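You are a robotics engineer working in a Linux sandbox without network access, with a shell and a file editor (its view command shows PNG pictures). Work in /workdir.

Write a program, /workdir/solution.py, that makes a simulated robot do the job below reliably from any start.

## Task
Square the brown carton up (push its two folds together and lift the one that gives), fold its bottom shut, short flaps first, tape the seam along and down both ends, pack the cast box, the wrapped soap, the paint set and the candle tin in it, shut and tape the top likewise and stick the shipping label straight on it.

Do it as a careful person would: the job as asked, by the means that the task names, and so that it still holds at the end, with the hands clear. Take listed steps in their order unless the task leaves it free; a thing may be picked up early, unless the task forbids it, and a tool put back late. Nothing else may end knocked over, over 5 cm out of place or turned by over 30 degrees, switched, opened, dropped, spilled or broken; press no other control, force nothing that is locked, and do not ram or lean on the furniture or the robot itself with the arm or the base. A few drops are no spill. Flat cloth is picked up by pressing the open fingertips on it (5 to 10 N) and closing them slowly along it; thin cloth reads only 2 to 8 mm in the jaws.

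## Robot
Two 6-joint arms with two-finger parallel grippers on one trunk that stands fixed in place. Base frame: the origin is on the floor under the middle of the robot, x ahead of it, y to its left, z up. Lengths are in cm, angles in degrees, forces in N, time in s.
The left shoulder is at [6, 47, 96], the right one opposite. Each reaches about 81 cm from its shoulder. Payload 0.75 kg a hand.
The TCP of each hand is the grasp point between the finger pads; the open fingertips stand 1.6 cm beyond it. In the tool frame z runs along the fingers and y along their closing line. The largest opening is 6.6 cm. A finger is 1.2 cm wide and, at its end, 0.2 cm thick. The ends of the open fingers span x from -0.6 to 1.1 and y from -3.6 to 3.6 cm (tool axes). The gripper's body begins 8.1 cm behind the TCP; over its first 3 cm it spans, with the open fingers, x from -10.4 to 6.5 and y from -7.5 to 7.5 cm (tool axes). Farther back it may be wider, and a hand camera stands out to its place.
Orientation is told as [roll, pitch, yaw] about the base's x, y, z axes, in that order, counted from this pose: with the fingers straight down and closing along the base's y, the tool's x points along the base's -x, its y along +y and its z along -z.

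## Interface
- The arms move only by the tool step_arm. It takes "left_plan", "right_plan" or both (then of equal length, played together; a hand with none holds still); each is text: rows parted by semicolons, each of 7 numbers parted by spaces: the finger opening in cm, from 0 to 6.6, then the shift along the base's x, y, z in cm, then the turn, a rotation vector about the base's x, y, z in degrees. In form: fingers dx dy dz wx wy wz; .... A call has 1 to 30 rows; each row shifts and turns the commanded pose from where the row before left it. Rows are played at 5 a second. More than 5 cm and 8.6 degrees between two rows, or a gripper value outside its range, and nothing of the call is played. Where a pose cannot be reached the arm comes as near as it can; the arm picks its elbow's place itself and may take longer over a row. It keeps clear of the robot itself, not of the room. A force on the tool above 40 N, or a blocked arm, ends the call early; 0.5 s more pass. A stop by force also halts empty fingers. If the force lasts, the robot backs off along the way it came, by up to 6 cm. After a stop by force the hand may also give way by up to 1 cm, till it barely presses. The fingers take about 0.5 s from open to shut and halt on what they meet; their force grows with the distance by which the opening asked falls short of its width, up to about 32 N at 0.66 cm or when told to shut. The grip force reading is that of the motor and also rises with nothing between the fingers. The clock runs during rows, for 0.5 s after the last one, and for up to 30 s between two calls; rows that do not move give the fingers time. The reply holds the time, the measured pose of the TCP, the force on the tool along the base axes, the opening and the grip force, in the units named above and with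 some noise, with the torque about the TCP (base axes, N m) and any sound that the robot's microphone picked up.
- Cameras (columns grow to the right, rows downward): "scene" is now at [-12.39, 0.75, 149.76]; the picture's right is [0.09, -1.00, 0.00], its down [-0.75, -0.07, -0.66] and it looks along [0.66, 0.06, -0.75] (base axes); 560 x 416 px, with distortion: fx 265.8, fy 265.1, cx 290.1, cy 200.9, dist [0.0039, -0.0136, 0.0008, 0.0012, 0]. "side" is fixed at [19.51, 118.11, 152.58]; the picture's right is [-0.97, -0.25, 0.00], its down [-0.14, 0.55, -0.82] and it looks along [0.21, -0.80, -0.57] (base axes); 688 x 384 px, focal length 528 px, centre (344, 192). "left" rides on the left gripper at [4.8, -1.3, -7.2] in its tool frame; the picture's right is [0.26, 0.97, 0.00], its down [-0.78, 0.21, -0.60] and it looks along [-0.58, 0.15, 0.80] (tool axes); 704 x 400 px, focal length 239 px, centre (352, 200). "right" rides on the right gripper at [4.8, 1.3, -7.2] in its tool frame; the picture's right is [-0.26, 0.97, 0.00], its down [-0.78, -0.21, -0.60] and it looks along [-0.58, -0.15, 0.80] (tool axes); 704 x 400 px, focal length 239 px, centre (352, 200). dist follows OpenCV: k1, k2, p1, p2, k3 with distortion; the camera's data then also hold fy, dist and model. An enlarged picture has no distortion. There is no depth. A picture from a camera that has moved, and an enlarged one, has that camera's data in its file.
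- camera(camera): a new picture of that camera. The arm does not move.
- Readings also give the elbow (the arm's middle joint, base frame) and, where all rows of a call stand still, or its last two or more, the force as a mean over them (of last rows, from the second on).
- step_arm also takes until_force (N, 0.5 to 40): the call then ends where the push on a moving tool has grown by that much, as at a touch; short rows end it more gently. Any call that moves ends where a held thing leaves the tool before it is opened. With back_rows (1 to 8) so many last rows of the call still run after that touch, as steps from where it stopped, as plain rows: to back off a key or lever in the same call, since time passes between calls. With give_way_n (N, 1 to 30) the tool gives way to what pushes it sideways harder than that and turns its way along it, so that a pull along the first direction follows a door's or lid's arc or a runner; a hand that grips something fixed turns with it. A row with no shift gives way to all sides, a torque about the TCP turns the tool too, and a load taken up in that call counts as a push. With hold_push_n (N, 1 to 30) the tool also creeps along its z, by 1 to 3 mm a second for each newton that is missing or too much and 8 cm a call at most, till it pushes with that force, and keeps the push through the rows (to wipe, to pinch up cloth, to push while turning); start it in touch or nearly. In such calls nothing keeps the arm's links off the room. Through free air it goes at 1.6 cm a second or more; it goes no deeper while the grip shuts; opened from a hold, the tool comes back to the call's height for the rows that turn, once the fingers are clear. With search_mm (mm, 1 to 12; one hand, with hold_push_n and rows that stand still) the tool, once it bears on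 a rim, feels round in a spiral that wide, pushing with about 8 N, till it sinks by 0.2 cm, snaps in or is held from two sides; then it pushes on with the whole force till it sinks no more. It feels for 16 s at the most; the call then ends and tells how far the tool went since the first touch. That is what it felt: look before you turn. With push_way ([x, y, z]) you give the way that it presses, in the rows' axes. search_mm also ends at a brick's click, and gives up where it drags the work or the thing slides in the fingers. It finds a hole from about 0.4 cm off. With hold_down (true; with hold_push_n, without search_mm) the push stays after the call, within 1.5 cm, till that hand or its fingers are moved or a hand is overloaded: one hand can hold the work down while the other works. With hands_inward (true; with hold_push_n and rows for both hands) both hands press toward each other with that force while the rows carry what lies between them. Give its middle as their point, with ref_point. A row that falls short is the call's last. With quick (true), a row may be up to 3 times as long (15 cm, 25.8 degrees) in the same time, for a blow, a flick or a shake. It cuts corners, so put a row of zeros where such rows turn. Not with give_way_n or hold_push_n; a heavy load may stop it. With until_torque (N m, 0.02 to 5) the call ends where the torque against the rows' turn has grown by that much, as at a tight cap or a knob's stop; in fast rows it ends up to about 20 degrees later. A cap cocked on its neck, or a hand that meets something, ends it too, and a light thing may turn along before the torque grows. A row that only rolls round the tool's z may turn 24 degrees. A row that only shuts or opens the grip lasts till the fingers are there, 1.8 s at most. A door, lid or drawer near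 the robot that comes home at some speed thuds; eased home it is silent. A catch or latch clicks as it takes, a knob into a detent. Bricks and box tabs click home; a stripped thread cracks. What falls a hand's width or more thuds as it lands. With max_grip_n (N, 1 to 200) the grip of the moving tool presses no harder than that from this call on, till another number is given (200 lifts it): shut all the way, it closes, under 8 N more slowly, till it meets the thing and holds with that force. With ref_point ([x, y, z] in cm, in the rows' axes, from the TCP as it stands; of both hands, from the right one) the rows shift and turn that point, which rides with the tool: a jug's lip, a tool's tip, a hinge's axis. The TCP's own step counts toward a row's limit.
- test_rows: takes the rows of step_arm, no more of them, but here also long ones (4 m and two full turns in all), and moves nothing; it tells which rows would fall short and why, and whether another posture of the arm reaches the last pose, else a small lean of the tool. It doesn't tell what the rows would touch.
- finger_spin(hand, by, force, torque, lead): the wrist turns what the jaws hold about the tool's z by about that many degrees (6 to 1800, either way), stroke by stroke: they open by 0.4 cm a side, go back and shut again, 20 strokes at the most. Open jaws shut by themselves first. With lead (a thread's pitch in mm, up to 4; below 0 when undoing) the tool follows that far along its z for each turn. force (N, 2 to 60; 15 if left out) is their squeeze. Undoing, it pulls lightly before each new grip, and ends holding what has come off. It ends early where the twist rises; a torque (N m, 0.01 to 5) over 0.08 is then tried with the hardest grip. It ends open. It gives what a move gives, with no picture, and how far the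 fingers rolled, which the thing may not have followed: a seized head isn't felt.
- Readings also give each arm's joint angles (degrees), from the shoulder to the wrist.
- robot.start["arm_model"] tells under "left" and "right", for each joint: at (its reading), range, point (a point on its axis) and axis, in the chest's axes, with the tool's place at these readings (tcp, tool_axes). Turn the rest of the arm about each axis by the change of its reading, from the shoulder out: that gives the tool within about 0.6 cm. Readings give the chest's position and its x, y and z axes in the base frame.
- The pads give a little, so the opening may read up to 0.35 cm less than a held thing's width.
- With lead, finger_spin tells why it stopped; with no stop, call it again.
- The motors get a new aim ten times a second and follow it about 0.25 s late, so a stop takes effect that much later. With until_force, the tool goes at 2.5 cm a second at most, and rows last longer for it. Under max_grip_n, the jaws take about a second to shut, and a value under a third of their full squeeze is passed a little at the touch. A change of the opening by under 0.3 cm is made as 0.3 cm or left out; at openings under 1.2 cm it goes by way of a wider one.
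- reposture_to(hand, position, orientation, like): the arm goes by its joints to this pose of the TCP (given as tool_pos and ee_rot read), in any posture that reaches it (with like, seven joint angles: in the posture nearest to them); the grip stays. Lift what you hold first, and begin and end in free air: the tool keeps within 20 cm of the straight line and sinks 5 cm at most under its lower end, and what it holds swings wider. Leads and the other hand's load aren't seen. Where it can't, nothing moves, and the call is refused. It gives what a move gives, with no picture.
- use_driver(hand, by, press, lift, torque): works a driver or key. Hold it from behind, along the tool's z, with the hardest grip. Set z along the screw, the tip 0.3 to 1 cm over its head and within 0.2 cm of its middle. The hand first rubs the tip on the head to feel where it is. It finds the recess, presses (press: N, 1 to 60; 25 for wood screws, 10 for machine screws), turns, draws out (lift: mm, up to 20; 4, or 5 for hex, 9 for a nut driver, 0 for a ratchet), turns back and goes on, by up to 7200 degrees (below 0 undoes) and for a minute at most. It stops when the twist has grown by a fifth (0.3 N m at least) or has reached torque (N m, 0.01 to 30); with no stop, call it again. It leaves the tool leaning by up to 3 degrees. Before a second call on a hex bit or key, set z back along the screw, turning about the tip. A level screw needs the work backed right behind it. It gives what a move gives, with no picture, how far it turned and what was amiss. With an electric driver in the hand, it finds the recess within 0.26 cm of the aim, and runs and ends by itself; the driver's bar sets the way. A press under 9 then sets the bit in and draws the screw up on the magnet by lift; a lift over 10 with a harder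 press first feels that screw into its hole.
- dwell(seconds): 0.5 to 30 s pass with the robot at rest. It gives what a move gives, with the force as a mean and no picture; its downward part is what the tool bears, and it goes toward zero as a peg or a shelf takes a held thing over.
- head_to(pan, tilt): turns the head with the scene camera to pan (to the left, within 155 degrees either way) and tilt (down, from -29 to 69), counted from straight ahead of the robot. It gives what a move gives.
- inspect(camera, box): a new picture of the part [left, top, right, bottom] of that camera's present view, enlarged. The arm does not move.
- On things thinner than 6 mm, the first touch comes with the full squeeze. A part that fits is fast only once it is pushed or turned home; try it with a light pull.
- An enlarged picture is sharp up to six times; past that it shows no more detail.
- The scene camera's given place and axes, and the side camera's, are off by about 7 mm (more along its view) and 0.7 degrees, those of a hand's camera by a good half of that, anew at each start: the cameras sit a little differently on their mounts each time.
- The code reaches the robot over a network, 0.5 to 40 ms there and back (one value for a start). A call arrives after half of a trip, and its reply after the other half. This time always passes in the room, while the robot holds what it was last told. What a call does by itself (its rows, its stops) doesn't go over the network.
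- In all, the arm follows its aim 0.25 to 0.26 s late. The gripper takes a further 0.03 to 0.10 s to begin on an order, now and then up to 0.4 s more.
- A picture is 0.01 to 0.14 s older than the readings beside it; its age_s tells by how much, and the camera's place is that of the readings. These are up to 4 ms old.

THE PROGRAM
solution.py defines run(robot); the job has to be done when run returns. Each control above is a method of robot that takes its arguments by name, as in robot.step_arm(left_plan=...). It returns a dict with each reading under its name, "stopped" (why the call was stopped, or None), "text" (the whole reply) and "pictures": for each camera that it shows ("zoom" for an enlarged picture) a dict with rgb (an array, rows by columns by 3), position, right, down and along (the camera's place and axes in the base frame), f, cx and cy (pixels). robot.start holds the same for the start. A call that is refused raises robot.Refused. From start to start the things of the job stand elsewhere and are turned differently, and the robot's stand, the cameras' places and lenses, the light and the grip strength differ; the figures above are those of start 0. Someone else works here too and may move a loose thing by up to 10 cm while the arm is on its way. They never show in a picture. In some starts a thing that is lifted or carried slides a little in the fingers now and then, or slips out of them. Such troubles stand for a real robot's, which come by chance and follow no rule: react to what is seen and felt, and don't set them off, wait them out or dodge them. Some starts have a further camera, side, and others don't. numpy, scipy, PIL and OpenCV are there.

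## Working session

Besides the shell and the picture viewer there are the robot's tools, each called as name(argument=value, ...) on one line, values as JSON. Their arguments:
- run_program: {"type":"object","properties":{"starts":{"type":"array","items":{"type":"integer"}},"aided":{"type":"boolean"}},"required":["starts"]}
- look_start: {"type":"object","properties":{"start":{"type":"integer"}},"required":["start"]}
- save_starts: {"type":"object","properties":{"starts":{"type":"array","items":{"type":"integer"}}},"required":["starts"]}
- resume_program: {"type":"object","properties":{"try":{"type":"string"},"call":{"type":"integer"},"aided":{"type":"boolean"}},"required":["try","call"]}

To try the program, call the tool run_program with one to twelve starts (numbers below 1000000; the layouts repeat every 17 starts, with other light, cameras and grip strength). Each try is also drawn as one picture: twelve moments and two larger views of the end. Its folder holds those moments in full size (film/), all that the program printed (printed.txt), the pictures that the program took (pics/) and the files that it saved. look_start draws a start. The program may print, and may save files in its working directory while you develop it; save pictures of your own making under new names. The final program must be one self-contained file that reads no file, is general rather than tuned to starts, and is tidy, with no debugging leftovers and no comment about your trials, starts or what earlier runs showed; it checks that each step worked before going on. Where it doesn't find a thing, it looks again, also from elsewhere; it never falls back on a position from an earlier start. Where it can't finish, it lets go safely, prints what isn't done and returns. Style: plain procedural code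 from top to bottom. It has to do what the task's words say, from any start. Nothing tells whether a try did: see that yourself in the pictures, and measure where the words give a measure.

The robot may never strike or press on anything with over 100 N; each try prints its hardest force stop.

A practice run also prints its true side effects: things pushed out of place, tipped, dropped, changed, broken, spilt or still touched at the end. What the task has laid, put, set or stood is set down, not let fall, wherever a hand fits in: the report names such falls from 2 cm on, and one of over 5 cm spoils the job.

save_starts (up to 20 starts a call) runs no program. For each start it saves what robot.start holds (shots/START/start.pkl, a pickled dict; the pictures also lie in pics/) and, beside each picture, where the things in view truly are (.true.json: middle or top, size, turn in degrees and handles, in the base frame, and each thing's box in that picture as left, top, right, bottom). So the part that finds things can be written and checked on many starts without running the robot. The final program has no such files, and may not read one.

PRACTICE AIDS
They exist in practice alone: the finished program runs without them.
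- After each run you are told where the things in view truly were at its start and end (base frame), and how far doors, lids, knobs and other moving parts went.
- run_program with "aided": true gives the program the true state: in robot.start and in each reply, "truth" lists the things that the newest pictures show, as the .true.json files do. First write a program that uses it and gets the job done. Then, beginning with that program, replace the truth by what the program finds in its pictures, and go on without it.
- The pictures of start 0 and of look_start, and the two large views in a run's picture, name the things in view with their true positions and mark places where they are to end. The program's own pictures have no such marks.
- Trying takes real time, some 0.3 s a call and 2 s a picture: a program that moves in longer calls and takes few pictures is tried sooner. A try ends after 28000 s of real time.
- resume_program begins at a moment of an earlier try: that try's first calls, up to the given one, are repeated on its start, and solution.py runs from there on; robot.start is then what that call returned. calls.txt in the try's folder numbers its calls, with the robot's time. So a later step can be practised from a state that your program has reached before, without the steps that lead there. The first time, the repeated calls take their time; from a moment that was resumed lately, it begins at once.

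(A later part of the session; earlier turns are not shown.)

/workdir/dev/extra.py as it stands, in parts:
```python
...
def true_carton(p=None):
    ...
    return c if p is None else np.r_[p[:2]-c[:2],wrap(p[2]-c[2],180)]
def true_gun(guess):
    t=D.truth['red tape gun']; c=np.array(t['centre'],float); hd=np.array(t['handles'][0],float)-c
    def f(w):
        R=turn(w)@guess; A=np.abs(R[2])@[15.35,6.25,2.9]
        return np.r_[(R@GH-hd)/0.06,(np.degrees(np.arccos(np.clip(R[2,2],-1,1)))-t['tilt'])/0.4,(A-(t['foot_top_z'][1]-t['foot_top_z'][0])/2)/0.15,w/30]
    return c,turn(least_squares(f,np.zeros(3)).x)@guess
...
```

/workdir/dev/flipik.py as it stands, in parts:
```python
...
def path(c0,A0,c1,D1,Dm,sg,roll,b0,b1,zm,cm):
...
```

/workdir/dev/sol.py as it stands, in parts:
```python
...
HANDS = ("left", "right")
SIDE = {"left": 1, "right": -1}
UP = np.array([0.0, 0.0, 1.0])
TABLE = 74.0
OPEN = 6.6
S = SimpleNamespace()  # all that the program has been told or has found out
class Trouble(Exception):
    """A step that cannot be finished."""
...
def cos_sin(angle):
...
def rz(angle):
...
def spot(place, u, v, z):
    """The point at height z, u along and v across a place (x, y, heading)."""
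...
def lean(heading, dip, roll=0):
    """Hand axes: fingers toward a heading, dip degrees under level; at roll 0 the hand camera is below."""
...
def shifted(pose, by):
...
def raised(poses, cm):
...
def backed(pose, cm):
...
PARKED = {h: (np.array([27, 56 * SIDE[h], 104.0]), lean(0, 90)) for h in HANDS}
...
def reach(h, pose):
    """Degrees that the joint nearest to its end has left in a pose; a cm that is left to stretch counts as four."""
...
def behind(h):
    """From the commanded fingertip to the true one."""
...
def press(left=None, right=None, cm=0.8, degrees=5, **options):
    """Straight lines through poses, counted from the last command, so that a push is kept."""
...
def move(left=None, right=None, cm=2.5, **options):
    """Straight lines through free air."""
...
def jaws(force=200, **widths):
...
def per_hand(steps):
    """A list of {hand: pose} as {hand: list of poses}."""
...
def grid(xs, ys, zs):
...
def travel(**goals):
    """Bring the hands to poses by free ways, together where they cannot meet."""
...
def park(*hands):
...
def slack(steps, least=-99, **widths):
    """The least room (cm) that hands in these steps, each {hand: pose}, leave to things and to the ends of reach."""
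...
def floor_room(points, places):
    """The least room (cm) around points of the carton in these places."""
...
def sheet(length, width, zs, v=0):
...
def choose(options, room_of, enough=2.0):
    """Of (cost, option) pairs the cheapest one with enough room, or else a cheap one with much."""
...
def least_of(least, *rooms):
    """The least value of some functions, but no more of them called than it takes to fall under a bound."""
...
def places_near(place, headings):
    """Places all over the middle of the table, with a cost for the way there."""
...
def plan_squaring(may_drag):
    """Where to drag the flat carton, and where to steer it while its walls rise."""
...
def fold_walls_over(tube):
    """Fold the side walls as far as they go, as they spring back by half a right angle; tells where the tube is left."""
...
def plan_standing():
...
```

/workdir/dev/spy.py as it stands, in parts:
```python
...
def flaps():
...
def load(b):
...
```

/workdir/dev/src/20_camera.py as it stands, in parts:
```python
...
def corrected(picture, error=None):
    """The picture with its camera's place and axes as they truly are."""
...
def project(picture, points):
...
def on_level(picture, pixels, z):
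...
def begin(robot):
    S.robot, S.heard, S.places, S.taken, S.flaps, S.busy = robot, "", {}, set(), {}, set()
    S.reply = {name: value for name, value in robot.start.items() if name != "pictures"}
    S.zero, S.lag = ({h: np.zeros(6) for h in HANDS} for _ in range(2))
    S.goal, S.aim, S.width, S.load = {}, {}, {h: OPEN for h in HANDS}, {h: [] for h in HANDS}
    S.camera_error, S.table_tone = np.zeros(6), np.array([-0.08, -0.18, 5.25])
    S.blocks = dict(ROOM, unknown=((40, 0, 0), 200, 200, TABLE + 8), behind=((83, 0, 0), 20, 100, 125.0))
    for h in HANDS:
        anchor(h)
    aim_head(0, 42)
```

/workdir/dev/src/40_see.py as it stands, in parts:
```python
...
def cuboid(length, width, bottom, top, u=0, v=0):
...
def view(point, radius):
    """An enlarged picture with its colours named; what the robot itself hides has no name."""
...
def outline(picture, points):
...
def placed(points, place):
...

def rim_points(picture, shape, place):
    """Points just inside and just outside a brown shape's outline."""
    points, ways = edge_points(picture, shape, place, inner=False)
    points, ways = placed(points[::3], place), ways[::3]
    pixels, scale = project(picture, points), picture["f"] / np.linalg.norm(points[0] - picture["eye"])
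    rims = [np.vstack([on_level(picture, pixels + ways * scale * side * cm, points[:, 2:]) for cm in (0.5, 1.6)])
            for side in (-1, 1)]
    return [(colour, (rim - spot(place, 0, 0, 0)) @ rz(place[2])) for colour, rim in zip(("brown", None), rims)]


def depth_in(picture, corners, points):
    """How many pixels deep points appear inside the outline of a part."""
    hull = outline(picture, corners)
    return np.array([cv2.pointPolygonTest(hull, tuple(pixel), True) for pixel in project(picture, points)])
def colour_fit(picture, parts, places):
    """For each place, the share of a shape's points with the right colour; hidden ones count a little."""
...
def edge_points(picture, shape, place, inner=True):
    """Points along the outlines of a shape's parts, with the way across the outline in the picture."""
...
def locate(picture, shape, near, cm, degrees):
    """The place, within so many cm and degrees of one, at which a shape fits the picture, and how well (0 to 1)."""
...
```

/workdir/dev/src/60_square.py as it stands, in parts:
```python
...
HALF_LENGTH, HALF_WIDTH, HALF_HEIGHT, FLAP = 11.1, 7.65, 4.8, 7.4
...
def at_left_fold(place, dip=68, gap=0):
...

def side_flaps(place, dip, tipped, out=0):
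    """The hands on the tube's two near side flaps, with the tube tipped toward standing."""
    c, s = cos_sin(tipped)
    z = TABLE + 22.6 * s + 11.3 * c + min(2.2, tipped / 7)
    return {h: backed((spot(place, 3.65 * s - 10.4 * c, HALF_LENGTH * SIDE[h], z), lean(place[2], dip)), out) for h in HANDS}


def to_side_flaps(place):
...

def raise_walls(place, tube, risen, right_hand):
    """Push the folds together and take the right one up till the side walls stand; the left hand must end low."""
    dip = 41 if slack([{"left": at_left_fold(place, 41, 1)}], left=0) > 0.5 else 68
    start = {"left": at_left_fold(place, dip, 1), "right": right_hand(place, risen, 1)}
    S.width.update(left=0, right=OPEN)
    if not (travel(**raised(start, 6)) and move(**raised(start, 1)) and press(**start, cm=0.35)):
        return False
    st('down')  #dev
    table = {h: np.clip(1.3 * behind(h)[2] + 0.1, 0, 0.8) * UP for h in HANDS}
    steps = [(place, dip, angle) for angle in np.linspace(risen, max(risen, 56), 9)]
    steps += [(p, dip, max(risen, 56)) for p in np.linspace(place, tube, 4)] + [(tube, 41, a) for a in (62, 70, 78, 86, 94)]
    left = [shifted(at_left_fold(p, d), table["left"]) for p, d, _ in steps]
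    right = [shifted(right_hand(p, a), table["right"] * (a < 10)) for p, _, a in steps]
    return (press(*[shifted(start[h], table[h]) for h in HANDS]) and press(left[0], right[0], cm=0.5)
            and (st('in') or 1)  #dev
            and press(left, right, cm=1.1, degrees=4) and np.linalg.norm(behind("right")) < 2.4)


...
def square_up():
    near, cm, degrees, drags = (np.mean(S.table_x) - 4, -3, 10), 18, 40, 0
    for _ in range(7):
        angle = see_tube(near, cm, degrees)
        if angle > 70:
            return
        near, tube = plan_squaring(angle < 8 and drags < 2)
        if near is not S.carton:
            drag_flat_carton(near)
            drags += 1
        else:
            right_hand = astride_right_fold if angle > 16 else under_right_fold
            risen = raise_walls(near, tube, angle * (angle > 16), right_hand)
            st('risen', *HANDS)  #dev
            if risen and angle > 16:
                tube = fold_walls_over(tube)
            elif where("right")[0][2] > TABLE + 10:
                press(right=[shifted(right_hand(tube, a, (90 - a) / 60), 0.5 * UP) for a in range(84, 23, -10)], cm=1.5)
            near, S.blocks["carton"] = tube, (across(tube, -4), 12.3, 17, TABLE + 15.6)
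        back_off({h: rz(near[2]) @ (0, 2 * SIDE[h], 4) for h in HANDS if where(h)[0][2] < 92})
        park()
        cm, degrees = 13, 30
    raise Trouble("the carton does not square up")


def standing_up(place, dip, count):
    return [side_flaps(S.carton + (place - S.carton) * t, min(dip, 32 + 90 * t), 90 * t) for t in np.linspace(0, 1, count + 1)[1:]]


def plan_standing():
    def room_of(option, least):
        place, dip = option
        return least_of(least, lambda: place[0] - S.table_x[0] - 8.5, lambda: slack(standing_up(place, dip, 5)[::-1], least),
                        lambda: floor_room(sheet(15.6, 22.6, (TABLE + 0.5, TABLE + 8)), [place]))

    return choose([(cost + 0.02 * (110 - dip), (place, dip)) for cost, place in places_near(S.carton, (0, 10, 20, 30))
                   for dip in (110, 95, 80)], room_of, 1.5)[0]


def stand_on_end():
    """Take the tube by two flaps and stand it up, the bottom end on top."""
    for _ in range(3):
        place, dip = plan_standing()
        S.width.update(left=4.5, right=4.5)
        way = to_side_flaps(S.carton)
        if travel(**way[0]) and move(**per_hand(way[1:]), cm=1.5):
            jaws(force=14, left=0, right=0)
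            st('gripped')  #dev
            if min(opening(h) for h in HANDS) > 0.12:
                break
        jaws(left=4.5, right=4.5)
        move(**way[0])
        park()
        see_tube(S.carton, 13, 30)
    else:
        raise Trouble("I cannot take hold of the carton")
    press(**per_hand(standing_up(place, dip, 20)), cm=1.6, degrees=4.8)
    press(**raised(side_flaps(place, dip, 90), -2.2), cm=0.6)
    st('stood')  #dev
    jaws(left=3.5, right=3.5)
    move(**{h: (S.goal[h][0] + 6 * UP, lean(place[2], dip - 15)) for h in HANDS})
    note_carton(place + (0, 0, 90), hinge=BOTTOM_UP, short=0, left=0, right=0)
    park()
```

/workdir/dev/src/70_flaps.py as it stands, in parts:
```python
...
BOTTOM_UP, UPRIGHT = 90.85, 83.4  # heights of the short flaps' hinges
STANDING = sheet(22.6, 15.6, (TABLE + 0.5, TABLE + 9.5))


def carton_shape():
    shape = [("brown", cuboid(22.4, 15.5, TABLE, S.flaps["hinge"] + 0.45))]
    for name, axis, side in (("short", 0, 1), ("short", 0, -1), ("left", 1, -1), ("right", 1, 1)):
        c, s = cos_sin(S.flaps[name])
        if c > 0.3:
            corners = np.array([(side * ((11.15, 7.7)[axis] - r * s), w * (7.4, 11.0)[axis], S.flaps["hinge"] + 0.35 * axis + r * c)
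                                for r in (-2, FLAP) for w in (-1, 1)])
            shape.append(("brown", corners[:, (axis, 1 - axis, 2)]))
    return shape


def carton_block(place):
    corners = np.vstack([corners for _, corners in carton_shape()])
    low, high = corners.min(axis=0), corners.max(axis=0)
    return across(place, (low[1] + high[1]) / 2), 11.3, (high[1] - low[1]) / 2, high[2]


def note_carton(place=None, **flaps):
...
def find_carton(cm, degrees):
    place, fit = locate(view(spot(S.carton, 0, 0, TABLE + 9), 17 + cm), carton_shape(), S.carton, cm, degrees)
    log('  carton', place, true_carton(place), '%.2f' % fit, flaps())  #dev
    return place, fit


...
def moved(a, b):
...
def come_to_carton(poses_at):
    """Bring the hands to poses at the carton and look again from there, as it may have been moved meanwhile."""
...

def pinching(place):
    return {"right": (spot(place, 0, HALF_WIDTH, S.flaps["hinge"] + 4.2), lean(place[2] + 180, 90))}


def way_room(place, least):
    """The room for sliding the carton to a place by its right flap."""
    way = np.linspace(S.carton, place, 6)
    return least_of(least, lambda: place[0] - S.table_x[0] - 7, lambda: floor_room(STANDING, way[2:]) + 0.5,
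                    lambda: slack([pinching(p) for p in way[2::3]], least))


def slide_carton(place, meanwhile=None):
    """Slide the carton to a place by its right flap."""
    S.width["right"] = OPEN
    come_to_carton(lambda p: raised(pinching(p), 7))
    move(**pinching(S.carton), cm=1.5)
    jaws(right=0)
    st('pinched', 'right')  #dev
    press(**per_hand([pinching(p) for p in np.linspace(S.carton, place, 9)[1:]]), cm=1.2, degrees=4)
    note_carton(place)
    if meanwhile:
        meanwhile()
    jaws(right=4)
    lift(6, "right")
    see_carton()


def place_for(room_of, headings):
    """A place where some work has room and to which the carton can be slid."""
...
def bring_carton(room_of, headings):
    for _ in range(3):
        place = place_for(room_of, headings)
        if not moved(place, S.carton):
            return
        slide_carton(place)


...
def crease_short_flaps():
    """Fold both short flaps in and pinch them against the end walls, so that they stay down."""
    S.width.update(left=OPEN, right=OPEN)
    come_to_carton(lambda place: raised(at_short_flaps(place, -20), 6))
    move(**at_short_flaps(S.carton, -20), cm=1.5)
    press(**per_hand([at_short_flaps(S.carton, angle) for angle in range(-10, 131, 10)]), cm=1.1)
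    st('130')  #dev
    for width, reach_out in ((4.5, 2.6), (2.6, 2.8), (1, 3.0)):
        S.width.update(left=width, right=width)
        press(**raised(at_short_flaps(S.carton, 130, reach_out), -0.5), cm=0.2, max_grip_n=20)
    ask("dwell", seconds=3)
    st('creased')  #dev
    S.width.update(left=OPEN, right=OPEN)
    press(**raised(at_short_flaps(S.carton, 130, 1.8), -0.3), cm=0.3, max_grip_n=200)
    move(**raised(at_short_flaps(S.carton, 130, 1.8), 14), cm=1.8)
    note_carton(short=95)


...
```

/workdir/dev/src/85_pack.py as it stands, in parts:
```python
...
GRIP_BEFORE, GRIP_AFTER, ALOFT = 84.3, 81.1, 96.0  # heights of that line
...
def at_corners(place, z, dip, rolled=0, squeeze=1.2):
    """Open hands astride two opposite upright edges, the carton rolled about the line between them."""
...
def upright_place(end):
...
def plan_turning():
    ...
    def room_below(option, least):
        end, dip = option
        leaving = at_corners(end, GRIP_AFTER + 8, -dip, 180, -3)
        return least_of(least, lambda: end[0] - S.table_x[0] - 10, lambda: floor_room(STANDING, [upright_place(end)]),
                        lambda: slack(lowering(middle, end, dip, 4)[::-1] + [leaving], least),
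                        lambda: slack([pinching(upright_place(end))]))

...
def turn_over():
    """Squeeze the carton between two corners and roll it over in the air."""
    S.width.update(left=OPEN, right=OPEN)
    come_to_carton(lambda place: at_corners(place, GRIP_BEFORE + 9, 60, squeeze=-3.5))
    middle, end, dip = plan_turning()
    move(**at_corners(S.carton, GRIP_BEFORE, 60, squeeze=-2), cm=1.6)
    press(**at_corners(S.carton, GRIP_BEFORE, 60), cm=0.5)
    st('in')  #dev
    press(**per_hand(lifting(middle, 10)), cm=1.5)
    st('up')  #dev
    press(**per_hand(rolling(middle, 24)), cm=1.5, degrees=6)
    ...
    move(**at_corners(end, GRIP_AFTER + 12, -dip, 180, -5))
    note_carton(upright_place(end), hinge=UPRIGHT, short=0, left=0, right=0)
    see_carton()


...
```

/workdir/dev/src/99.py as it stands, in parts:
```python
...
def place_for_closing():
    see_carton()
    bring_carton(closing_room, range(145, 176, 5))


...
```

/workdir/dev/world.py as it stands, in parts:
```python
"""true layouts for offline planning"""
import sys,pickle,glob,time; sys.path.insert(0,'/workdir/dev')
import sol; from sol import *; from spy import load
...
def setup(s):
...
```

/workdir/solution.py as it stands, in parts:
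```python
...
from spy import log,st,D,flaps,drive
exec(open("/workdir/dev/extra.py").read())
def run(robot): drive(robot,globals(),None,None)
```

View /workdir/v/a.png

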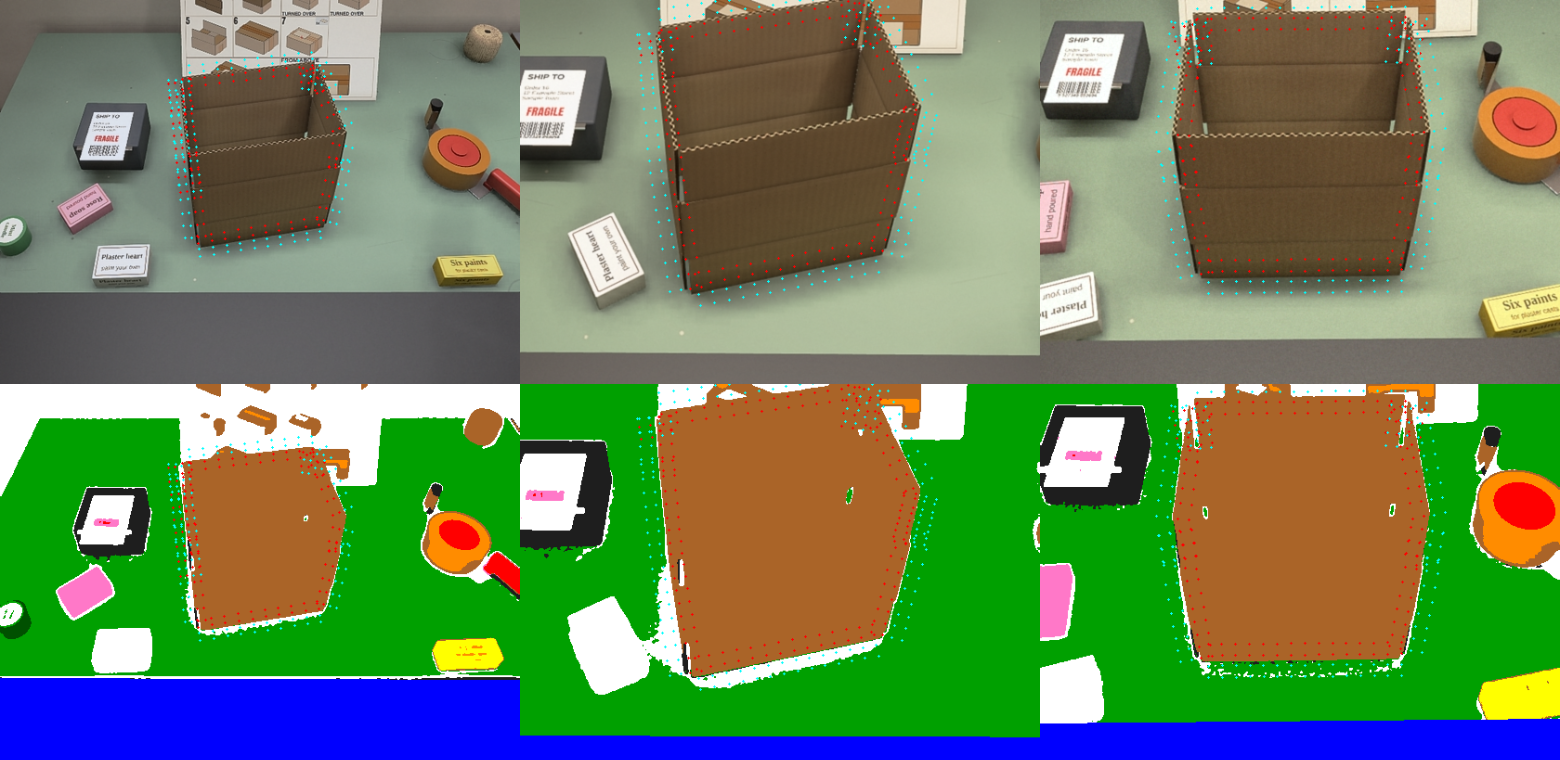

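```bash
cd /workdir && cp -r dev/src /tmp/src081 && cat > /tmp/ed.py <<'E'
def sub(f,a,b,n=1):
    p='/workdir/dev/src/'+f; s=open(p).read()
    assert s.count(a)>=1,(f,a[:60]); assert n==0 or s.count(a)==n,(f,a[:60],s.count(a)); open(p,'w').write(s.replace(a,b))
def fn(f,name,new):
    """replace a top-level function"""
    import re
    p='/workdir/dev/src/'+f; s=open(p).read(); m=re.search(r'^def %s\(.*?(?=^\S|\Z)'%name,s,re.S|re.M); assert m,name
    open(p,'w').write(s[:m.start()]+(new.strip('\n')+'\n\n\n' if new.strip() else '')+s[m.end():])
E
cp /tmp/ed.py dev/ed.py; python3 - <<'E'
import sys; sys.path.insert(0,'/workdir/dev')
from ed import *
fn('40_see.py','rim_points','''
def rim_points(picture, shape, place):
    """Points just inside and just outside a brown shape's outline."""
    points, ways = edge_points(picture, shape, place, inner=False)
    points, ways = placed(points[::3], place), ways[::3]
    pixels, scale = project(picture, points), picture["f"] / np.linalg.norm(points[0] - picture["eye"])
    parts = []
    for colour, side in (("brown", -1), (None, 1)):
        rim = np.vstack([on_level(picture, pixels + ways * scale * side * cm, points[:, 2:]) for cm in (0.5, 1.6)])
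        depth = np.max([depth_in(picture, placed(corners, place), rim) for _, corners in shape], axis=0)
        parts.append((colour, (rim[-side * depth > 0.4 * scale] - spot(place, 0, 0, 0)) @ rz(place[2])))
    return parts
''')
fn('60_square.py','side_flaps','''
def side_flaps(place, dip, tipped, out=0):
    """The hands on the tube's two near side flaps, with the tube tipped up about its far edge."""
    c, s = cos_sin(tipped)
    return {h: backed((spot(place, 12.2 - 22.6 * c + 11.3 * s, HALF_LENGTH * SIDE[h], TABLE + 22.6 * s + 11.3 * c),
                       lean(place[2], dip)), out) for h in HANDS}
''')
fn('60_square.py','standing_up','''
def standing_up(place, dip, count):
    """The tube turns with the hands in the air, comes down on an edge and is tipped the rest of the way."""
    end, tipped = np.r_[spot(place, -19.85, 0, 0)[:2], place[2]], dip - 26
    aloft = [raised(side_flaps(S.carton + (end - S.carton) * t, 32 + (dip - 32) * t, tipped * t), min(2.2, 12 * t))
             for t in np.linspace(0, 1, count + 1)[1:]]
    return aloft + [side_flaps(end, dip, angle) for angle in np.linspace(tipped, 90, count // 5 + 1)]
''')
sub('60_square.py','''    return choose([(cost + 0.02 * (110 - dip), (place, dip)) for cost, place in places_near(S.carton, (0, 10, 20, 30))
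                   for dip in (110, 95, 80)], room_of, 1.5)[0]''','''    return choose([(cost + 0.03 * (112 - dip), (place, dip)) for cost, place in places_near(S.carton, (0, 10, 20, 30))
                   for dip in (112, 104, 96)], room_of, 1.5)[0]''')
sub('60_square.py','''                        lambda: floor_room(sheet(15.6, 22.6, (TABLE + 0.5, TABLE + 8)), [place]))''','''                        lambda: floor_room(STANDING, [place + (0, 0, 90)]) - 0.5, lambda: slack([pinching(place + (0, 0, 90))]))''')
sub('60_square.py','''    press(**per_hand(standing_up(place, dip, 20)), cm=1.6, degrees=4.8)
    press(**raised(side_flaps(place, dip, 90), -2.2), cm=0.6)
''','''    way = standing_up(place, dip, 20)
    press(**per_hand(way[:20]), cm=1.6, degrees=4.8)
    st('aloft')  #dev
    press(**per_hand(way[20:]), cm=0.6)
''')
sub('60_square.py','''    note_carton(place + (0, 0, 90), hinge=BOTTOM_UP, short=0, left=0, right=0)
    park()
''','''    note_carton(place + (0, 0, 90))
    see_carton()
''')
sub('20_camera.py','S.robot, S.heard, S.places, S.taken, S.flaps, S.busy = robot, "", {}, set(), {}, set()','S.robot, S.heard, S.places, S.taken, S.busy = robot, "", {}, set(), set()\n    S.flaps = dict(hinge=BOTTOM_UP, short=0, left=0, right=0)')
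sub('99.py','''    see_carton()
    bring_carton(closing_room''','''    bring_carton(closing_room''')
fn('60_square.py','raise_walls','''
def walls_have_risen(place):
    """With the right fold lifted, tells whether the upper wall has come up with it on the left."""
    picture = view(spot(place, 6, -4, TABLE + 10), 12)
    fit = colour_fit(picture, [("brown", grid((9, 10.5), (-7, -5, -3, -1), (TABLE + 12.3,)))], place[None])[0]
    log('  risen? %.2f' % fit, flaps())  #dev
    return fit > 0.6


def raise_walls(place, tube, risen, right_hand):
    """Push the folds together and take the right one up till the side walls stand; the left hand must end low."""
    dip = 41 if slack([{"left": at_left_fold(place, 41, 1)}], left=0) > 0.5 else 68
    start = {"left": shifted(at_left_fold(place, dip, 1), -0.3 * UP), "right": right_hand(place, risen, 1)}
    S.width.update(left=0, right=OPEN)
    if not (travel(**raised(start, 6)) and move(**raised(start, 1)) and press(**start, cm=0.35)):
        return False
    st('down')  #dev
    table = {h: np.clip(1.3 * behind(h)[2] + 0.1, 0, 0.9) * UP for h in HANDS}
    leftward, squeeze, top = rz(place[2])[:, 1], 0, max(risen, 56)

    def hands(at, left_dip, angle):
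        inward = squeeze * max(0, 1 - angle / 56) * leftward
        return {"left": shifted(at_left_fold(at, left_dip), table["left"] - 0.3 * UP - inward),
                "right": shifted(right_hand(at, angle), table["right"] * (angle < 10) + inward)}

    press(*[shifted(start[h], table[h]) for h in HANDS])
    for _ in range(3):
        press(**hands(place, dip, risen), cm=0.5)
        st('in')  #dev
        lack = 0.8 - (behind("left") - behind("right")) @ leftward
        if risen or lack < 0.2:
            break
        squeeze += min(0.7 * lack, 0.4)
    arc = [hands(place, dip, angle) for angle in np.linspace(risen, top, 9)]
    if not press(**per_hand(arc), cm=1.1, degrees=4):
        return False
    if not (risen or walls_have_risen(place)):
        press(**per_hand(arc[:0:-1] + [raised(start, 1)]), cm=1.1, degrees=4)
        return False
    rest = [hands(at, dip, top) for at in np.linspace(place, tube, 4)] + [hands(tube, 41, a) for a in (62, 70, 78, 86, 94)]
    return press(**per_hand(rest), cm=1.1, degrees=4) and np.linalg.norm(behind("right")) < 2.4
''')
sub('60_square.py','for _ in range(7):','for _ in range(9):')
# carton
fn('70_flaps.py','see_carton','''
def see_carton(*other_flaps):
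    """Look for the carton with the hands out of the way, first where and as it should be."""
    park()
    found = []
    for cm, degrees in ((3, 8), (14, 45), (20, 90)):
        picture = view(spot(S.carton, 0, 0, TABLE + 10), 18 + cm)
        for flaps_ in (S.flaps, *[S.flaps | other for other in other_flaps]):
            found.append((*locate(picture, carton_shape(flaps_), S.carton, cm, degrees), flaps_))
            log('  carton', found[-1][0], true_carton(found[-1][0]), '%.2f' % found[-1][1], *list(flaps_.values())[1:], flaps())  #dev
        place, S.carton_fit, flaps_ = max(found, key=lambda one: one[1])
        if S.carton_fit > GOOD_FIT:
            break
    if S.carton_fit < 0.75:
        raise Trouble("the carton does not stand as it should")
    note_carton(place, **flaps_)
'''.replace('flaps_','angles'))
fn('70_flaps.py','carton_shape','''
def carton_shape(angles):
    shape = [("brown", cuboid(22.4, 15.5, TABLE, angles["hinge"] + 0.45))]
    for name, axis, side in (("short", 0, 1), ("short", 0, -1), ("left", 1, -1), ("right", 1, 1)):
        c, s = cos_sin(angles[name])
        if c > 0.3:
            corners = np.array([(side * ((11.15, 7.7)[axis] - r * s), w * (7.4, 11.0)[axis], angles["hinge"] + 0.35 * axis + r * c)
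                                for r in (-2, FLAP) for w in (-1, 1)])
            shape.append(("brown", corners[:, (axis, 1 - axis, 2)]))
    return shape
''')
sub('70_flaps.py','in carton_shape()])','in carton_shape(S.flaps)])')
sub('70_flaps.py','17 + cm), carton_shape(), S.carton','17 + cm), carton_shape(S.flaps), S.carton')
sub('70_flaps.py','STANDING = sheet','GOOD_FIT = 0.91\nSTANDING = sheet')
fn('70_flaps.py','pinching','''
def pinching(place, up=0):
    """The right hand on the right flap. Till its bottom is taped the carton shears, so both hands take a short flap."""
    if S.flaps["hinge"] == UPRIGHT:
        return {"right": (spot(place, 0, HALF_WIDTH, UPRIGHT + 4.2 + up), lean(place[2] + 180, 90))}
    ease = 2.5 * max(0, up - 2) * cos_sin(2 * place[2])[0]
    return {h: (spot(place, s * HALF_LENGTH, 0, BOTTOM_UP + 3 + up), lean(place[2] + 90 * s, 82 - ease)) for h, s in SIDE.items()}
''')
fn('70_flaps.py','way_room','''
def way_room(place, least):
    """The room for shifting the carton to a place."""
    way = np.linspace(S.carton, place, 6)
    return least_of(least, lambda: place[0] - S.table_x[0] - 7, lambda: floor_room(STANDING, way[2:]) + 0.5,
                    lambda: slack([pinching(p, 1) for p in way[2::3]] + [pinching(place, 6)], least))
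''')
fn('70_flaps.py','slide_carton','''
def shift_carton(place, meanwhile=None):
    """Take the carton to a place: two hands carry it, one slides it."""
    hands = list(pinching(place))
    S.width.update({h: OPEN for h in hands})
    come_to_carton(lambda p: pinching(p, 6))
    move(**pinching(S.carton), cm=1.5)
    jaws(force=20, **{h: 0 for h in hands})
    st('pinched', *hands)  #dev
    way = [pinching(p, 1.2 * (len(hands) - 1)) for p in np.linspace(S.carton, place, 9)]
    press(**per_hand(way + [pinching(place)]), cm=1, degrees=4)
    st('shifted', *hands)  #dev
    note_carton(place)
    if meanwhile:
        meanwhile()
    jaws(**{h: 4 for h in hands})
    move(**pinching(place, 6), cm=2)
    see_carton()
''')
sub('70_flaps.py','''        if not moved(place, S.carton):
            return
        slide_carton(place)''','''        if not moved(place, S.carton) and (S.carton_fit > GOOD_FIT or S.flaps["hinge"] == UPRIGHT):
            return
        shift_carton(place)''')
sub('85_pack.py','slide_carton','shift_carton')
sub('85_pack.py','''lambda: slack([pinching(upright_place(end))]))''','''lambda: slack([pinching(upright_place(end))]))''')
E
./build >/dev/null; cat > /tmp/v2.py <<'E'
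import sys,glob,re; sys.path.insert(0,'/workdir/dev')
from world import *
import world; exec(open('/workdir/dev/extra.py').read().split('def true_gun')[0].replace('D.truth','c["truth"]').replace('D.n','c["n"]'))
for run in sys.argv[1:]:
  for f in sorted(glob.glob('/workdir/runs/%s/my/*find_carton-see_carton.png'%run))[::2]:
    c=load(f); vars(S).update(c['S']); sol.zoom=lambda *a: corrected(c)
    p=view((0,0,0),1); t=time.time(); place,fit=locate(p,carton_shape(S.flaps),S.carton,8,20)
    w=c['truth']['brown carton left wall']
    print(f[14:35],true_carton(place),'%.2f'%fit,list(S.flaps.values()),'lw',w.get('now'),'%.1fs'%(time.time()-t))
E
python3 /tmp/v2.py 081_start175 081_start176 081_start172 07[389]_start147 080_start147
```

```text
(no output)
```

```bash
cd /workdir && ls runs/081_start175/my | grep png | tail -22 | tr '\n' ' '; sed -i 's/find_carton-see_carton.png/view-find_carton.png/; s/\[::2\]/[::3]/' /tmp/v2.py; python3 /tmp/v2.py 081_start175 081_start176 081_start172 07[389]_start147 080_start147
```

```text
031_z_view-see_tube.png 042_z_view-see_tube.png 056_z_view-see_tube.png 066_z_view-find_carton.png 067_z_view-find_carton.png 068_z_view-find_carton.png 070_z_view-find_carton.png 077_z_view-find_carton.png 078_z_view-find_carton.png 079_z_view-find_carton.png 081_z_view-find_carton.png 088_z_view-find_carton.png 089_z_view-find_carton.png 090_z_view-find_carton.png 092_z_view-find_carton.png 104_z_view-find_carton.png 106_z_view-find_carton.png 107_z_view-find_carton.png 108_z_view-find_carton.png 115_z_view-find_carton.png 116_z_view-find_carton.png 117_z_view-find_carton.png Traceback (most recent call last):
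  File "/tmp/v2.py", line 9, in <module>
    print(f[14:35],true_carton(place),'%.2f'%fit,list(S.flaps.values()),'lw',w.get('now'),'%.1fs'%(time.time()-t))
                   ~~~~~~~~~~~^^^^^^^
  File "<string>", line 8, in true_carton
UnboundLocalError: cannot access local variable 'c' where it is not associated with a value
```

```bash
cd /workdir && sed -i "s/c\[\"truth\"\]/CC[\"truth\"]/; s/c\[\"n\"\]/CC[\"n\"]/; s/    c=load(f);/    c=CC=load(f);/" /tmp/v2.py; python3 /tmp/v2.py 081_start175 081_start176 081_start172 07[389]_start147 080_start147
```

```text
081_start175/my/066_z [ 0.7  0.3 -0.4] 0.90 [90.85, 0, 0, 0] lw 89.0 0.1s
081_start175/my/070_z [0.7 0.3 0.1] 0.85 [90.85, 0, 0, 0] lw 89.0 0.1s
081_start175/my/079_z [ 3.1 -1.   1.4] 0.86 [90.85, 0, 0, 0] lw 78.5 0.1s
081_start175/my/089_z [ 3.7 -1.1  1.4] 0.86 [90.85, 0, 0, 0] lw 78.1 0.1s
081_start175/my/104_z [ 5.7  1.2 55.3] 0.70 [90.85, 95, 0, 0] lw 77.2 0.1s
081_start175/my/108_z [ 3.5 -2.4 10.7] 0.79 [90.85, 95, 0, 0] lw 77.2 0.0s
081_start175/my/117_z [ 4.  -1.8  2.7] 0.70 [90.85, 95, 30, 30] lw 48.0 0.0s
081_start176/my/066_z [ 0.2 -0.4 -1.6] 0.93 [90.85, 0, 0, 0] lw 88.0 0.1s
081_start176/my/070_z [ 0.2 -0.3 -1.7] 0.84 [90.85, 0, 0, 0] lw 88.0 0.1s
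081_start176/my/079_z [ 3.4 -1.5  0.6] 0.86 [90.85, 0, 0, 0] lw 77.1 0.1s
081_start176/my/089_z [ 3.4 -1.7  0.4] 0.88 [90.85, 0, 0, 0] lw 77.2 0.1s
081_start172/my/066_z [0.3 0.2 1.4] 0.92 [90.85, 0, 0, 0] lw 89.9 0.1s
081_start172/my/076_z [ 1.3 -0.3  1.1] 0.89 [90.85, 0, 0, 0] lw 78.7 0.1s
081_start172/my/080_z [ 3.  -1.2  2.1] 0.86 [90.85, 0, 0, 0] lw 78.7 0.1s
081_start172/my/089_z [ 3.1 -1.2  1.6] 0.91 [90.85, 0, 0, 0] lw 78.5 0.1s
081_start172/my/094_z [ 3.2 -1.2  1.4] 0.88 [90.85, 0, 0, 0] lw 78.5 0.1s
081_start172/my/110_z [ 0.6  0.2 -0.7] 0.92 [90.85, 95, 0, 0] lw 87.5 0.1s
081_start172/my/119_z [0.2 0.3 1.2] 0.78 [90.85, 95, 30, 30] lw 90.7 0.1s
073_start147/my/071_z [ 0.4 -0.1 -0.6] 0.98 [90.85, 0, 0, 0] lw 88.9 0.1s
073_start147/my/081_z [ 1.8 -0.5  0.2] 0.92 [90.85, 0, 0, 0] lw 84.2 0.1s
073_start147/my/096_z [0.1 0.2 0.3] 0.96 [90.85, 95, 0, 0] lw 91.5 0.1s
073_start147/my/146_z [ -0.5 -22.7  59.6] 0.53 [90.85, 95, 90, 90] lw 90.4 0.0s
079_start147/my/160_z [ 0.4 -0.  -0.6] 0.99 [83.4, 0, 0, 0] lw 90.1 0.1s
079_start147/my/182_z [ 0.6  0.1 -0.4] 0.98 [83.4, 0, -61, 0] lw 90.1 0.1s
079_start147/my/207_z [ 0.6 -0.  -0.3] 0.98 [83.4, 0, -61, 0] lw 90.1 0.1s
079_start147/my/240_z [ 0.7 -0.  -0.2] 0.92 [83.4, 0, -61, 0] lw 90.1 0.1s
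079_start147/my/261_z [ 0.4 -0.  -0.8] 0.95 [83.4, 95, -61, 0] lw 90.1 0.1s
080_start147/my/249_z [ 0.7 -0.2 -0.7] 0.67 [83.4, 0, -61, 0] lw 90.1 0.1s
080_start147/my/311_z [ 0.1  0.1 -0.4] 0.97 [83.4, 95, 90, 90] lw 88.7 0.0s
```

```bash
cd /workdir && python3 - <<'E'
import sys; sys.path.insert(0,'/workdir/dev')
from ed import *
sub('70_flaps.py',''' and (S.carton_fit > GOOD_FIT or S.flaps["hinge"] == UPRIGHT):''',':')
sub('70_flaps.py','S.carton_fit','fit',0)
sub('70_flaps.py','GOOD_FIT = 0.91\n','')
sub('70_flaps.py','GOOD_FIT','0.88')
E
./build >/dev/null; cat /tmp/p1.py; cat > /tmp/q.py <<'E'
import sys; sys.path.insert(0,'/workdir/dev')
from world import *
setup(5)
for place in ((33,-4,90),(36,-4,100),(36,-4,110),(37,-8,120),(37.5,-7.5,155),(33,-13.5,165),(41,-5,150),(41,-8,160)):
    print(place,*[h[0]+str(np.array([reach(h,(spot(place,s*HALF_LENGTH,0,BOTTOM_UP+3+up),lean(place[2]+90*s,d)))/4 for d in (70,80,90,100)])) for up in (1,6) for h,s in SIDE.items()])
E
python3 /tmp/q.py
```

```text
import sys; sys.path.insert(0,'/workdir/dev')
from world import *
sol.press=lambda *a,**k: True; sol.ask=lambda *a,**k: None; S.goal={'left':PARKED['left']}
for s in range(17):
    setup(s); t0=time.time(); c=S.carton
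    flat,tube=plan_squaring(True); r=ROOMS[-1]
    S.carton=fold_walls_over(tube); r2=ROOMS[-1]; place,dip=plan_standing()
    print(s,c,'|',flat-c,tube,'%.1f'%r,'|',S.carton,'%.1f'%r2,'| stand',place,dip,'%.1f'%ROOMS[-1],'t %.1f'%(time.time()-t0))
    if ROOMS[-1]<0.8: why(to_side_flaps(S.carton)+standing_up(place,dip,5)); whyf(sheet(15.6, 22.6, (TABLE + 0.5, TABLE + 8)), [place])
(33, -4, 90) l[4.2 6.  7.9 9.9] r[12.8 14.5 12.5 10.4] l[2.3 3.9 5.7 7.7] r[14.  12.3 10.3  8.1]
(36, -4, 100) l[4.3 5.7 7.2 8.7] r[11.9 13.1 10.3  7.5] l[2.4 3.7 5.1 6.5] r[13.7 10.8  8.   5.4]
(36, -4, 110) l[6.2 6.9 7.7 8.5] r[11.3 11.9  8.7  5.7] l[4.2 4.9 5.6 6.3] r[12.9  9.6  6.5  3.6]
(37, -8, 120) l[4.3 4.2 4.2 4.1] r[10.6 12.2  8.7  5.4] l[2.3 2.2 2.2 2.2] r[12.9  9.9  6.5  3.4]
(37.5, -7.5, 155) l[ 6.8  4.4  2.  -0.3] r[ 8.6  5.2  2.  -1.1] l[ 4.8  2.4  0.1 -2.1] r[ 6.5  3.2  0.  -2.9]
(33, -13.5, 165) l[ 2.9 -0.3 -3.4 -6.3] r[12.6 10.1  7.2  4.5] l[ 1.  -2.1 -5.2 -8. ] r[10.7  7.9  5.1  2.5]
(41, -5, 150) l[6.9 5.1 3.2 1.4] r[ 5.6  2.1 -1.2 -4.5] l[ 4.9  3.1  1.3 -0.4] r[ 3.7  0.2 -3.1 -6.2]
(41, -8, 160) l[ 4.6  2.1 -0.4 -2.8] r[ 5.1  2.  -1.1 -4. ] l[ 2.7  0.2 -2.3 -4.6] r[ 3.1  0.  -2.9 -5.7]
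```

```bash
cd /workdir && python3 - <<'E'
import sys; sys.path.insert(0,'/workdir/dev')
from ed import *
sub('70_flaps.py','''    ease = 2.5 * max(0, up - 2) * cos_sin(2 * place[2])[0]\n''','')
sub('70_flaps.py','82 - ease','70')
sub('70_flaps.py','pinching(place, 6)','pinching(place, 6.5)',0)
sub('70_flaps.py','pinching(p, 6)','pinching(p, 6.5)',0)
sub('85_pack.py','''    S.width.update(left=OPEN, right=OPEN)
    come_to_carton(lambda place: at_corners(place, GRIP_BEFORE + 9, 60, squeeze=-3.5))
    middle, end, dip = plan_turning()''','''    S.width.update(left=OPEN, right=OPEN)
    come_to_carton(lambda place: at_corners(place, GRIP_BEFORE + 9, 60, squeeze=-3.5))
    S.flaps["hinge"] = UPRIGHT
    middle, end, dip = plan_turning()''')
sub('85_pack.py','note_carton(upright_place(end), hinge=UPRIGHT, short','note_carton(upright_place(end), short')
open('/workdir/dev/world.py','a').write('\nS.flaps=dict(hinge=BOTTOM_UP,short=0,left=0,right=0)\n')
E
./build >/dev/null; cat > /tmp/p1.py <<'E'
import sys; sys.path.insert(0,'/workdir/dev')
from world import *
sol.press=lambda *a,**k: True; sol.ask=lambda *a,**k: None; S.goal={'left':PARKED['left']}
for s in range(17):
    setup(s); t0=time.time(); c=S.carton; S.flaps=dict(hinge=BOTTOM_UP,short=0,left=0,right=0)
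    flat,tube=plan_squaring(True); r=ROOMS[-1]
    S.carton=fold_walls_over(tube); r2=ROOMS[-1]; place,dip=plan_standing(); r3=ROOMS[-1]; t1=time.time()
    note_carton(place+(0,0,90)); cl=place_for(closing_room,range(145,176,5)); r4=ROOMS[-1]; t2=time.time()
    note_carton(cl,short=95,left=90,right=90); S.flaps['hinge']=UPRIGHT; m,e,d=plan_turning()
    print(s,'%.1f %.1f'%(r,r2),'| stand',place,dip,'%.1f'%r3,'| close',cl,'%.1f'%r4,'| flip',m,e,d,'%.1f %.1f'%tuple(ROOMS[-2:]),'t %.1f %.1f %.1f'%(t1-t0,t2-t1,time.time()-t2))
E
python3 /tmp/p1.py
```

```text
0 1.2 1.2 | stand [41. -3. 10.] 96 0.5 | close [ 41.  -9. 160.] -0.3 | flip [ 41.  -6. 120.] [ 44.  -6. 110.] 48 2.0 2.0 t 2.1 4.0 0.1
1 1.2 1.1 | stand [34.5 -7.5 20. ] 112 1.5 | close [ 34.5  -9.  160. ] 2.0 | flip [ 37.5  -6.  120. ] [ 37.5  -6.  120. ] 48 2.0 2.0 t 1.8 0.3 0.1
2 -0.1 1.2 | stand [34.5 -4.5 10. ] 112 1.5 | close [ 34.5  -4.5 160. ] 2.0 | flip [ 37.5  -6.  120. ] [ 37.5  -6.  120. ] 48 2.0 2.0 t 2.9 0.1 0.0
3 0.1 0.5 | stand [30.  -7.5 10. ] 112 1.4 | close [ 37.5  -7.5 155. ] 2.0 | flip [ 37.5  -6.  120. ] [ 34.5  -9.  120. ] 60 2.0 2.0 t 5.3 2.6 0.4
4 0.9 1.2 | stand [31.5  0.   0. ] 112 1.5 | close [ 36.  -6. 160.] 2.0 | flip [ 37.5  -6.  120. ] [ 37.5  -6.  120. ] 48 2.0 2.0 t 3.0 2.0 0.0
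5 1.0 1.2 | stand [34.5 -4.5 10. ] 112 1.5 | close [ 34.5  -4.5 160. ] 2.0 | flip [ 37.5  -6.  120. ] [ 37.5  -6.  120. ] 48 2.0 2.0 t 0.2 0.1 0.0
6 1.0 1.2 | stand [34.5 -4.5 10. ] 112 1.5 | close [ 34.5  -6.  160. ] 2.0 | flip [ 37.5  -6.  120. ] [ 37.5  -6.  120. ] 48 2.0 2.0 t 0.2 0.1 0.0
7 1.2 1.2 | stand [31.5 -3.   0. ] 112 1.5 | close [ 36.  -6. 160.] 2.0 | flip [ 37.5  -6.  120. ] [ 37.5  -6.  120. ] 48 2.0 2.0 t 0.5 1.4 0.1
8 1.2 1.2 | stand [34.5 -4.5 10. ] 112 1.5 | close [ 34.5  -4.5 160. ] 2.0 | flip [ 37.5  -6.  120. ] [ 37.5  -6.  120. ] 48 2.0 2.0 t 0.2 0.1 0.1
9 1.2 1.2 | stand [33. -3. 10.] 112 1.5 | close [ 34.5  -4.5 160. ] 2.0 | flip [ 37.5  -6.  120. ] [ 37.5  -6.  120. ] 48 2.0 2.0 t 0.2 0.3 0.1
10 1.2 1.2 | stand [ 30. -12.  10.] 96 0.7 | close [ 36.  -10.5 170. ] 1.3 | flip [ 37.5  -6.  120. ] [ 39.  -9. 120.] 48 2.0 2.0 t 12.0 8.6 0.1
11 1.2 1.2 | stand [33.   1.5  0. ] 112 1.5 | close [ 34.5  -4.5 160. ] 2.0 | flip [ 37.5  -6.  120. ] [ 37.5  -6.  120. ] 48 2.0 2.0 t 0.3 1.8 0.0
12 1.1 1.2 | stand [34.5 -7.5 20. ] 112 1.5 | close [ 34.5  -7.5 160. ] 2.0 | flip [ 37.5  -6.  120. ] [ 37.5  -6.  120. ] 48 2.0 2.0 t 0.2 0.1 0.1
13 1.0 1.2 | stand [34.5 -4.5 10. ] 112 1.5 | close [ 34.5  -4.5 160. ] 2.0 | flip [ 37.5  -6.  120. ] [ 37.5  -6.  120. ] 48 2.0 2.0 t 0.2 0.1 0.1
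14 1.2 1.2 | stand [31.5 -4.5 10. ] 112 1.5 | close [ 36.  -6. 160.] 2.0 | flip [ 37.5  -6.  120. ] [ 37.5  -6.  120. ] 48 2.0 2.0 t 0.5 1.0 0.1
15 1.0 1.2 | stand [ 30.  -10.5  10. ] 104 1.4 | close [ 37.5 -10.5 160. ] 1.9 | flip [ 37.5  -6.  120. ] [ 36. -12. 120.] 48 2.0 2.0 t 3.5 6.5 0.3
16 1.1 1.2 | stand [34.5 -7.5 20. ] 112 1.5 | close [ 34.5  -7.5 160. ] 2.0 | flip [ 37.5  -6.  120. ] [ 37.5  -6.  120. ] 48 2.0 2.0 t 0.4 0.1 0.1
```

```bash
cd /workdir && tail -12 dev/world.py; cat > /tmp/q.py <<'E'
import sys; sys.path.insert(0,'/workdir/dev')
from world import *
def draw(s,size=400):
    setup(s); im=np.full((size,size*3//2-100,3),255,np.uint8); k=size/75
    P=lambda p:np.int32(np.c_[(45-p[:,1])*k*0.87,(80-p[:,0])*k*0.87])
    for key,(pl,a,b,top) in S.blocks.items():
        if key in('table','mast') or key[0]=='leaflet' and key[1]: continue
        cv2.polylines(im,[P(placed(np.array([(a,b,0),(a,-b,0),(-a,-b,0),(-a,b,0)]),pl))],True,(0,0,0))
    cv2.polylines(im,[P(placed(np.array([(12.2,11.2,0),(12.2,-26.2,0),(-12.2,-26.2,0),(-12.2,11.2,0)]),S.carton))],True,(0,100,200),2)
    for x in range(20,70,10): cv2.putText(im,str(x),tuple(P(np.array([[x,45]]))[0]),0,.35,(200,0,0))
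    for y in range(-60,41,10): cv2.putText(im,str(y),tuple(P(np.array([[10,y+1]]))[0]),0,.35,(200,0,0))
    cv2.putText(im,'L%d'%s,(5,20),0,.7,(0,0,255)); return im
cv2.imwrite('/workdir/v/a.png',np.vstack([np.hstack([draw(s) for s in r]) for r in ((0,2,3),(10,15,4))]))
E
python3 /tmp/q.py
```

```text
    r=_c(*a); ROOMS.append(r[1]); return r
sol.choose=ch
def why(steps,tag=''):
    for i,st in enumerate(steps):
        for h,pose in st.items():
            pts=hand_points(pose,OPEN,S.load[h]); c={k:clearance(pts,[b]) for k,b in S.blocks.items() if k not in('table','carton')}; k=min(c,key=c.get)
            q=inverse(h,pose); r=reach(h,pose)
            if c[k]<1.5 or r<6: print('    ',tag,i,h,'reach %.0f'%r,q.round(0) if r<6 else '',k,'%.1f'%c[k])
def whyf(points,places,tag=''):
    P=np.vstack([placed(points,p) for p in places]); c={k:clearance(P,[b]) for k,b in S.blocks.items() if k not in('table','carton')}; print('    ',tag,{k:round(float(v),1) for k,v in c.items() if v<2})

S.flaps=dict(hinge=BOTTOM_UP,short=0,left=0,right=0)
```

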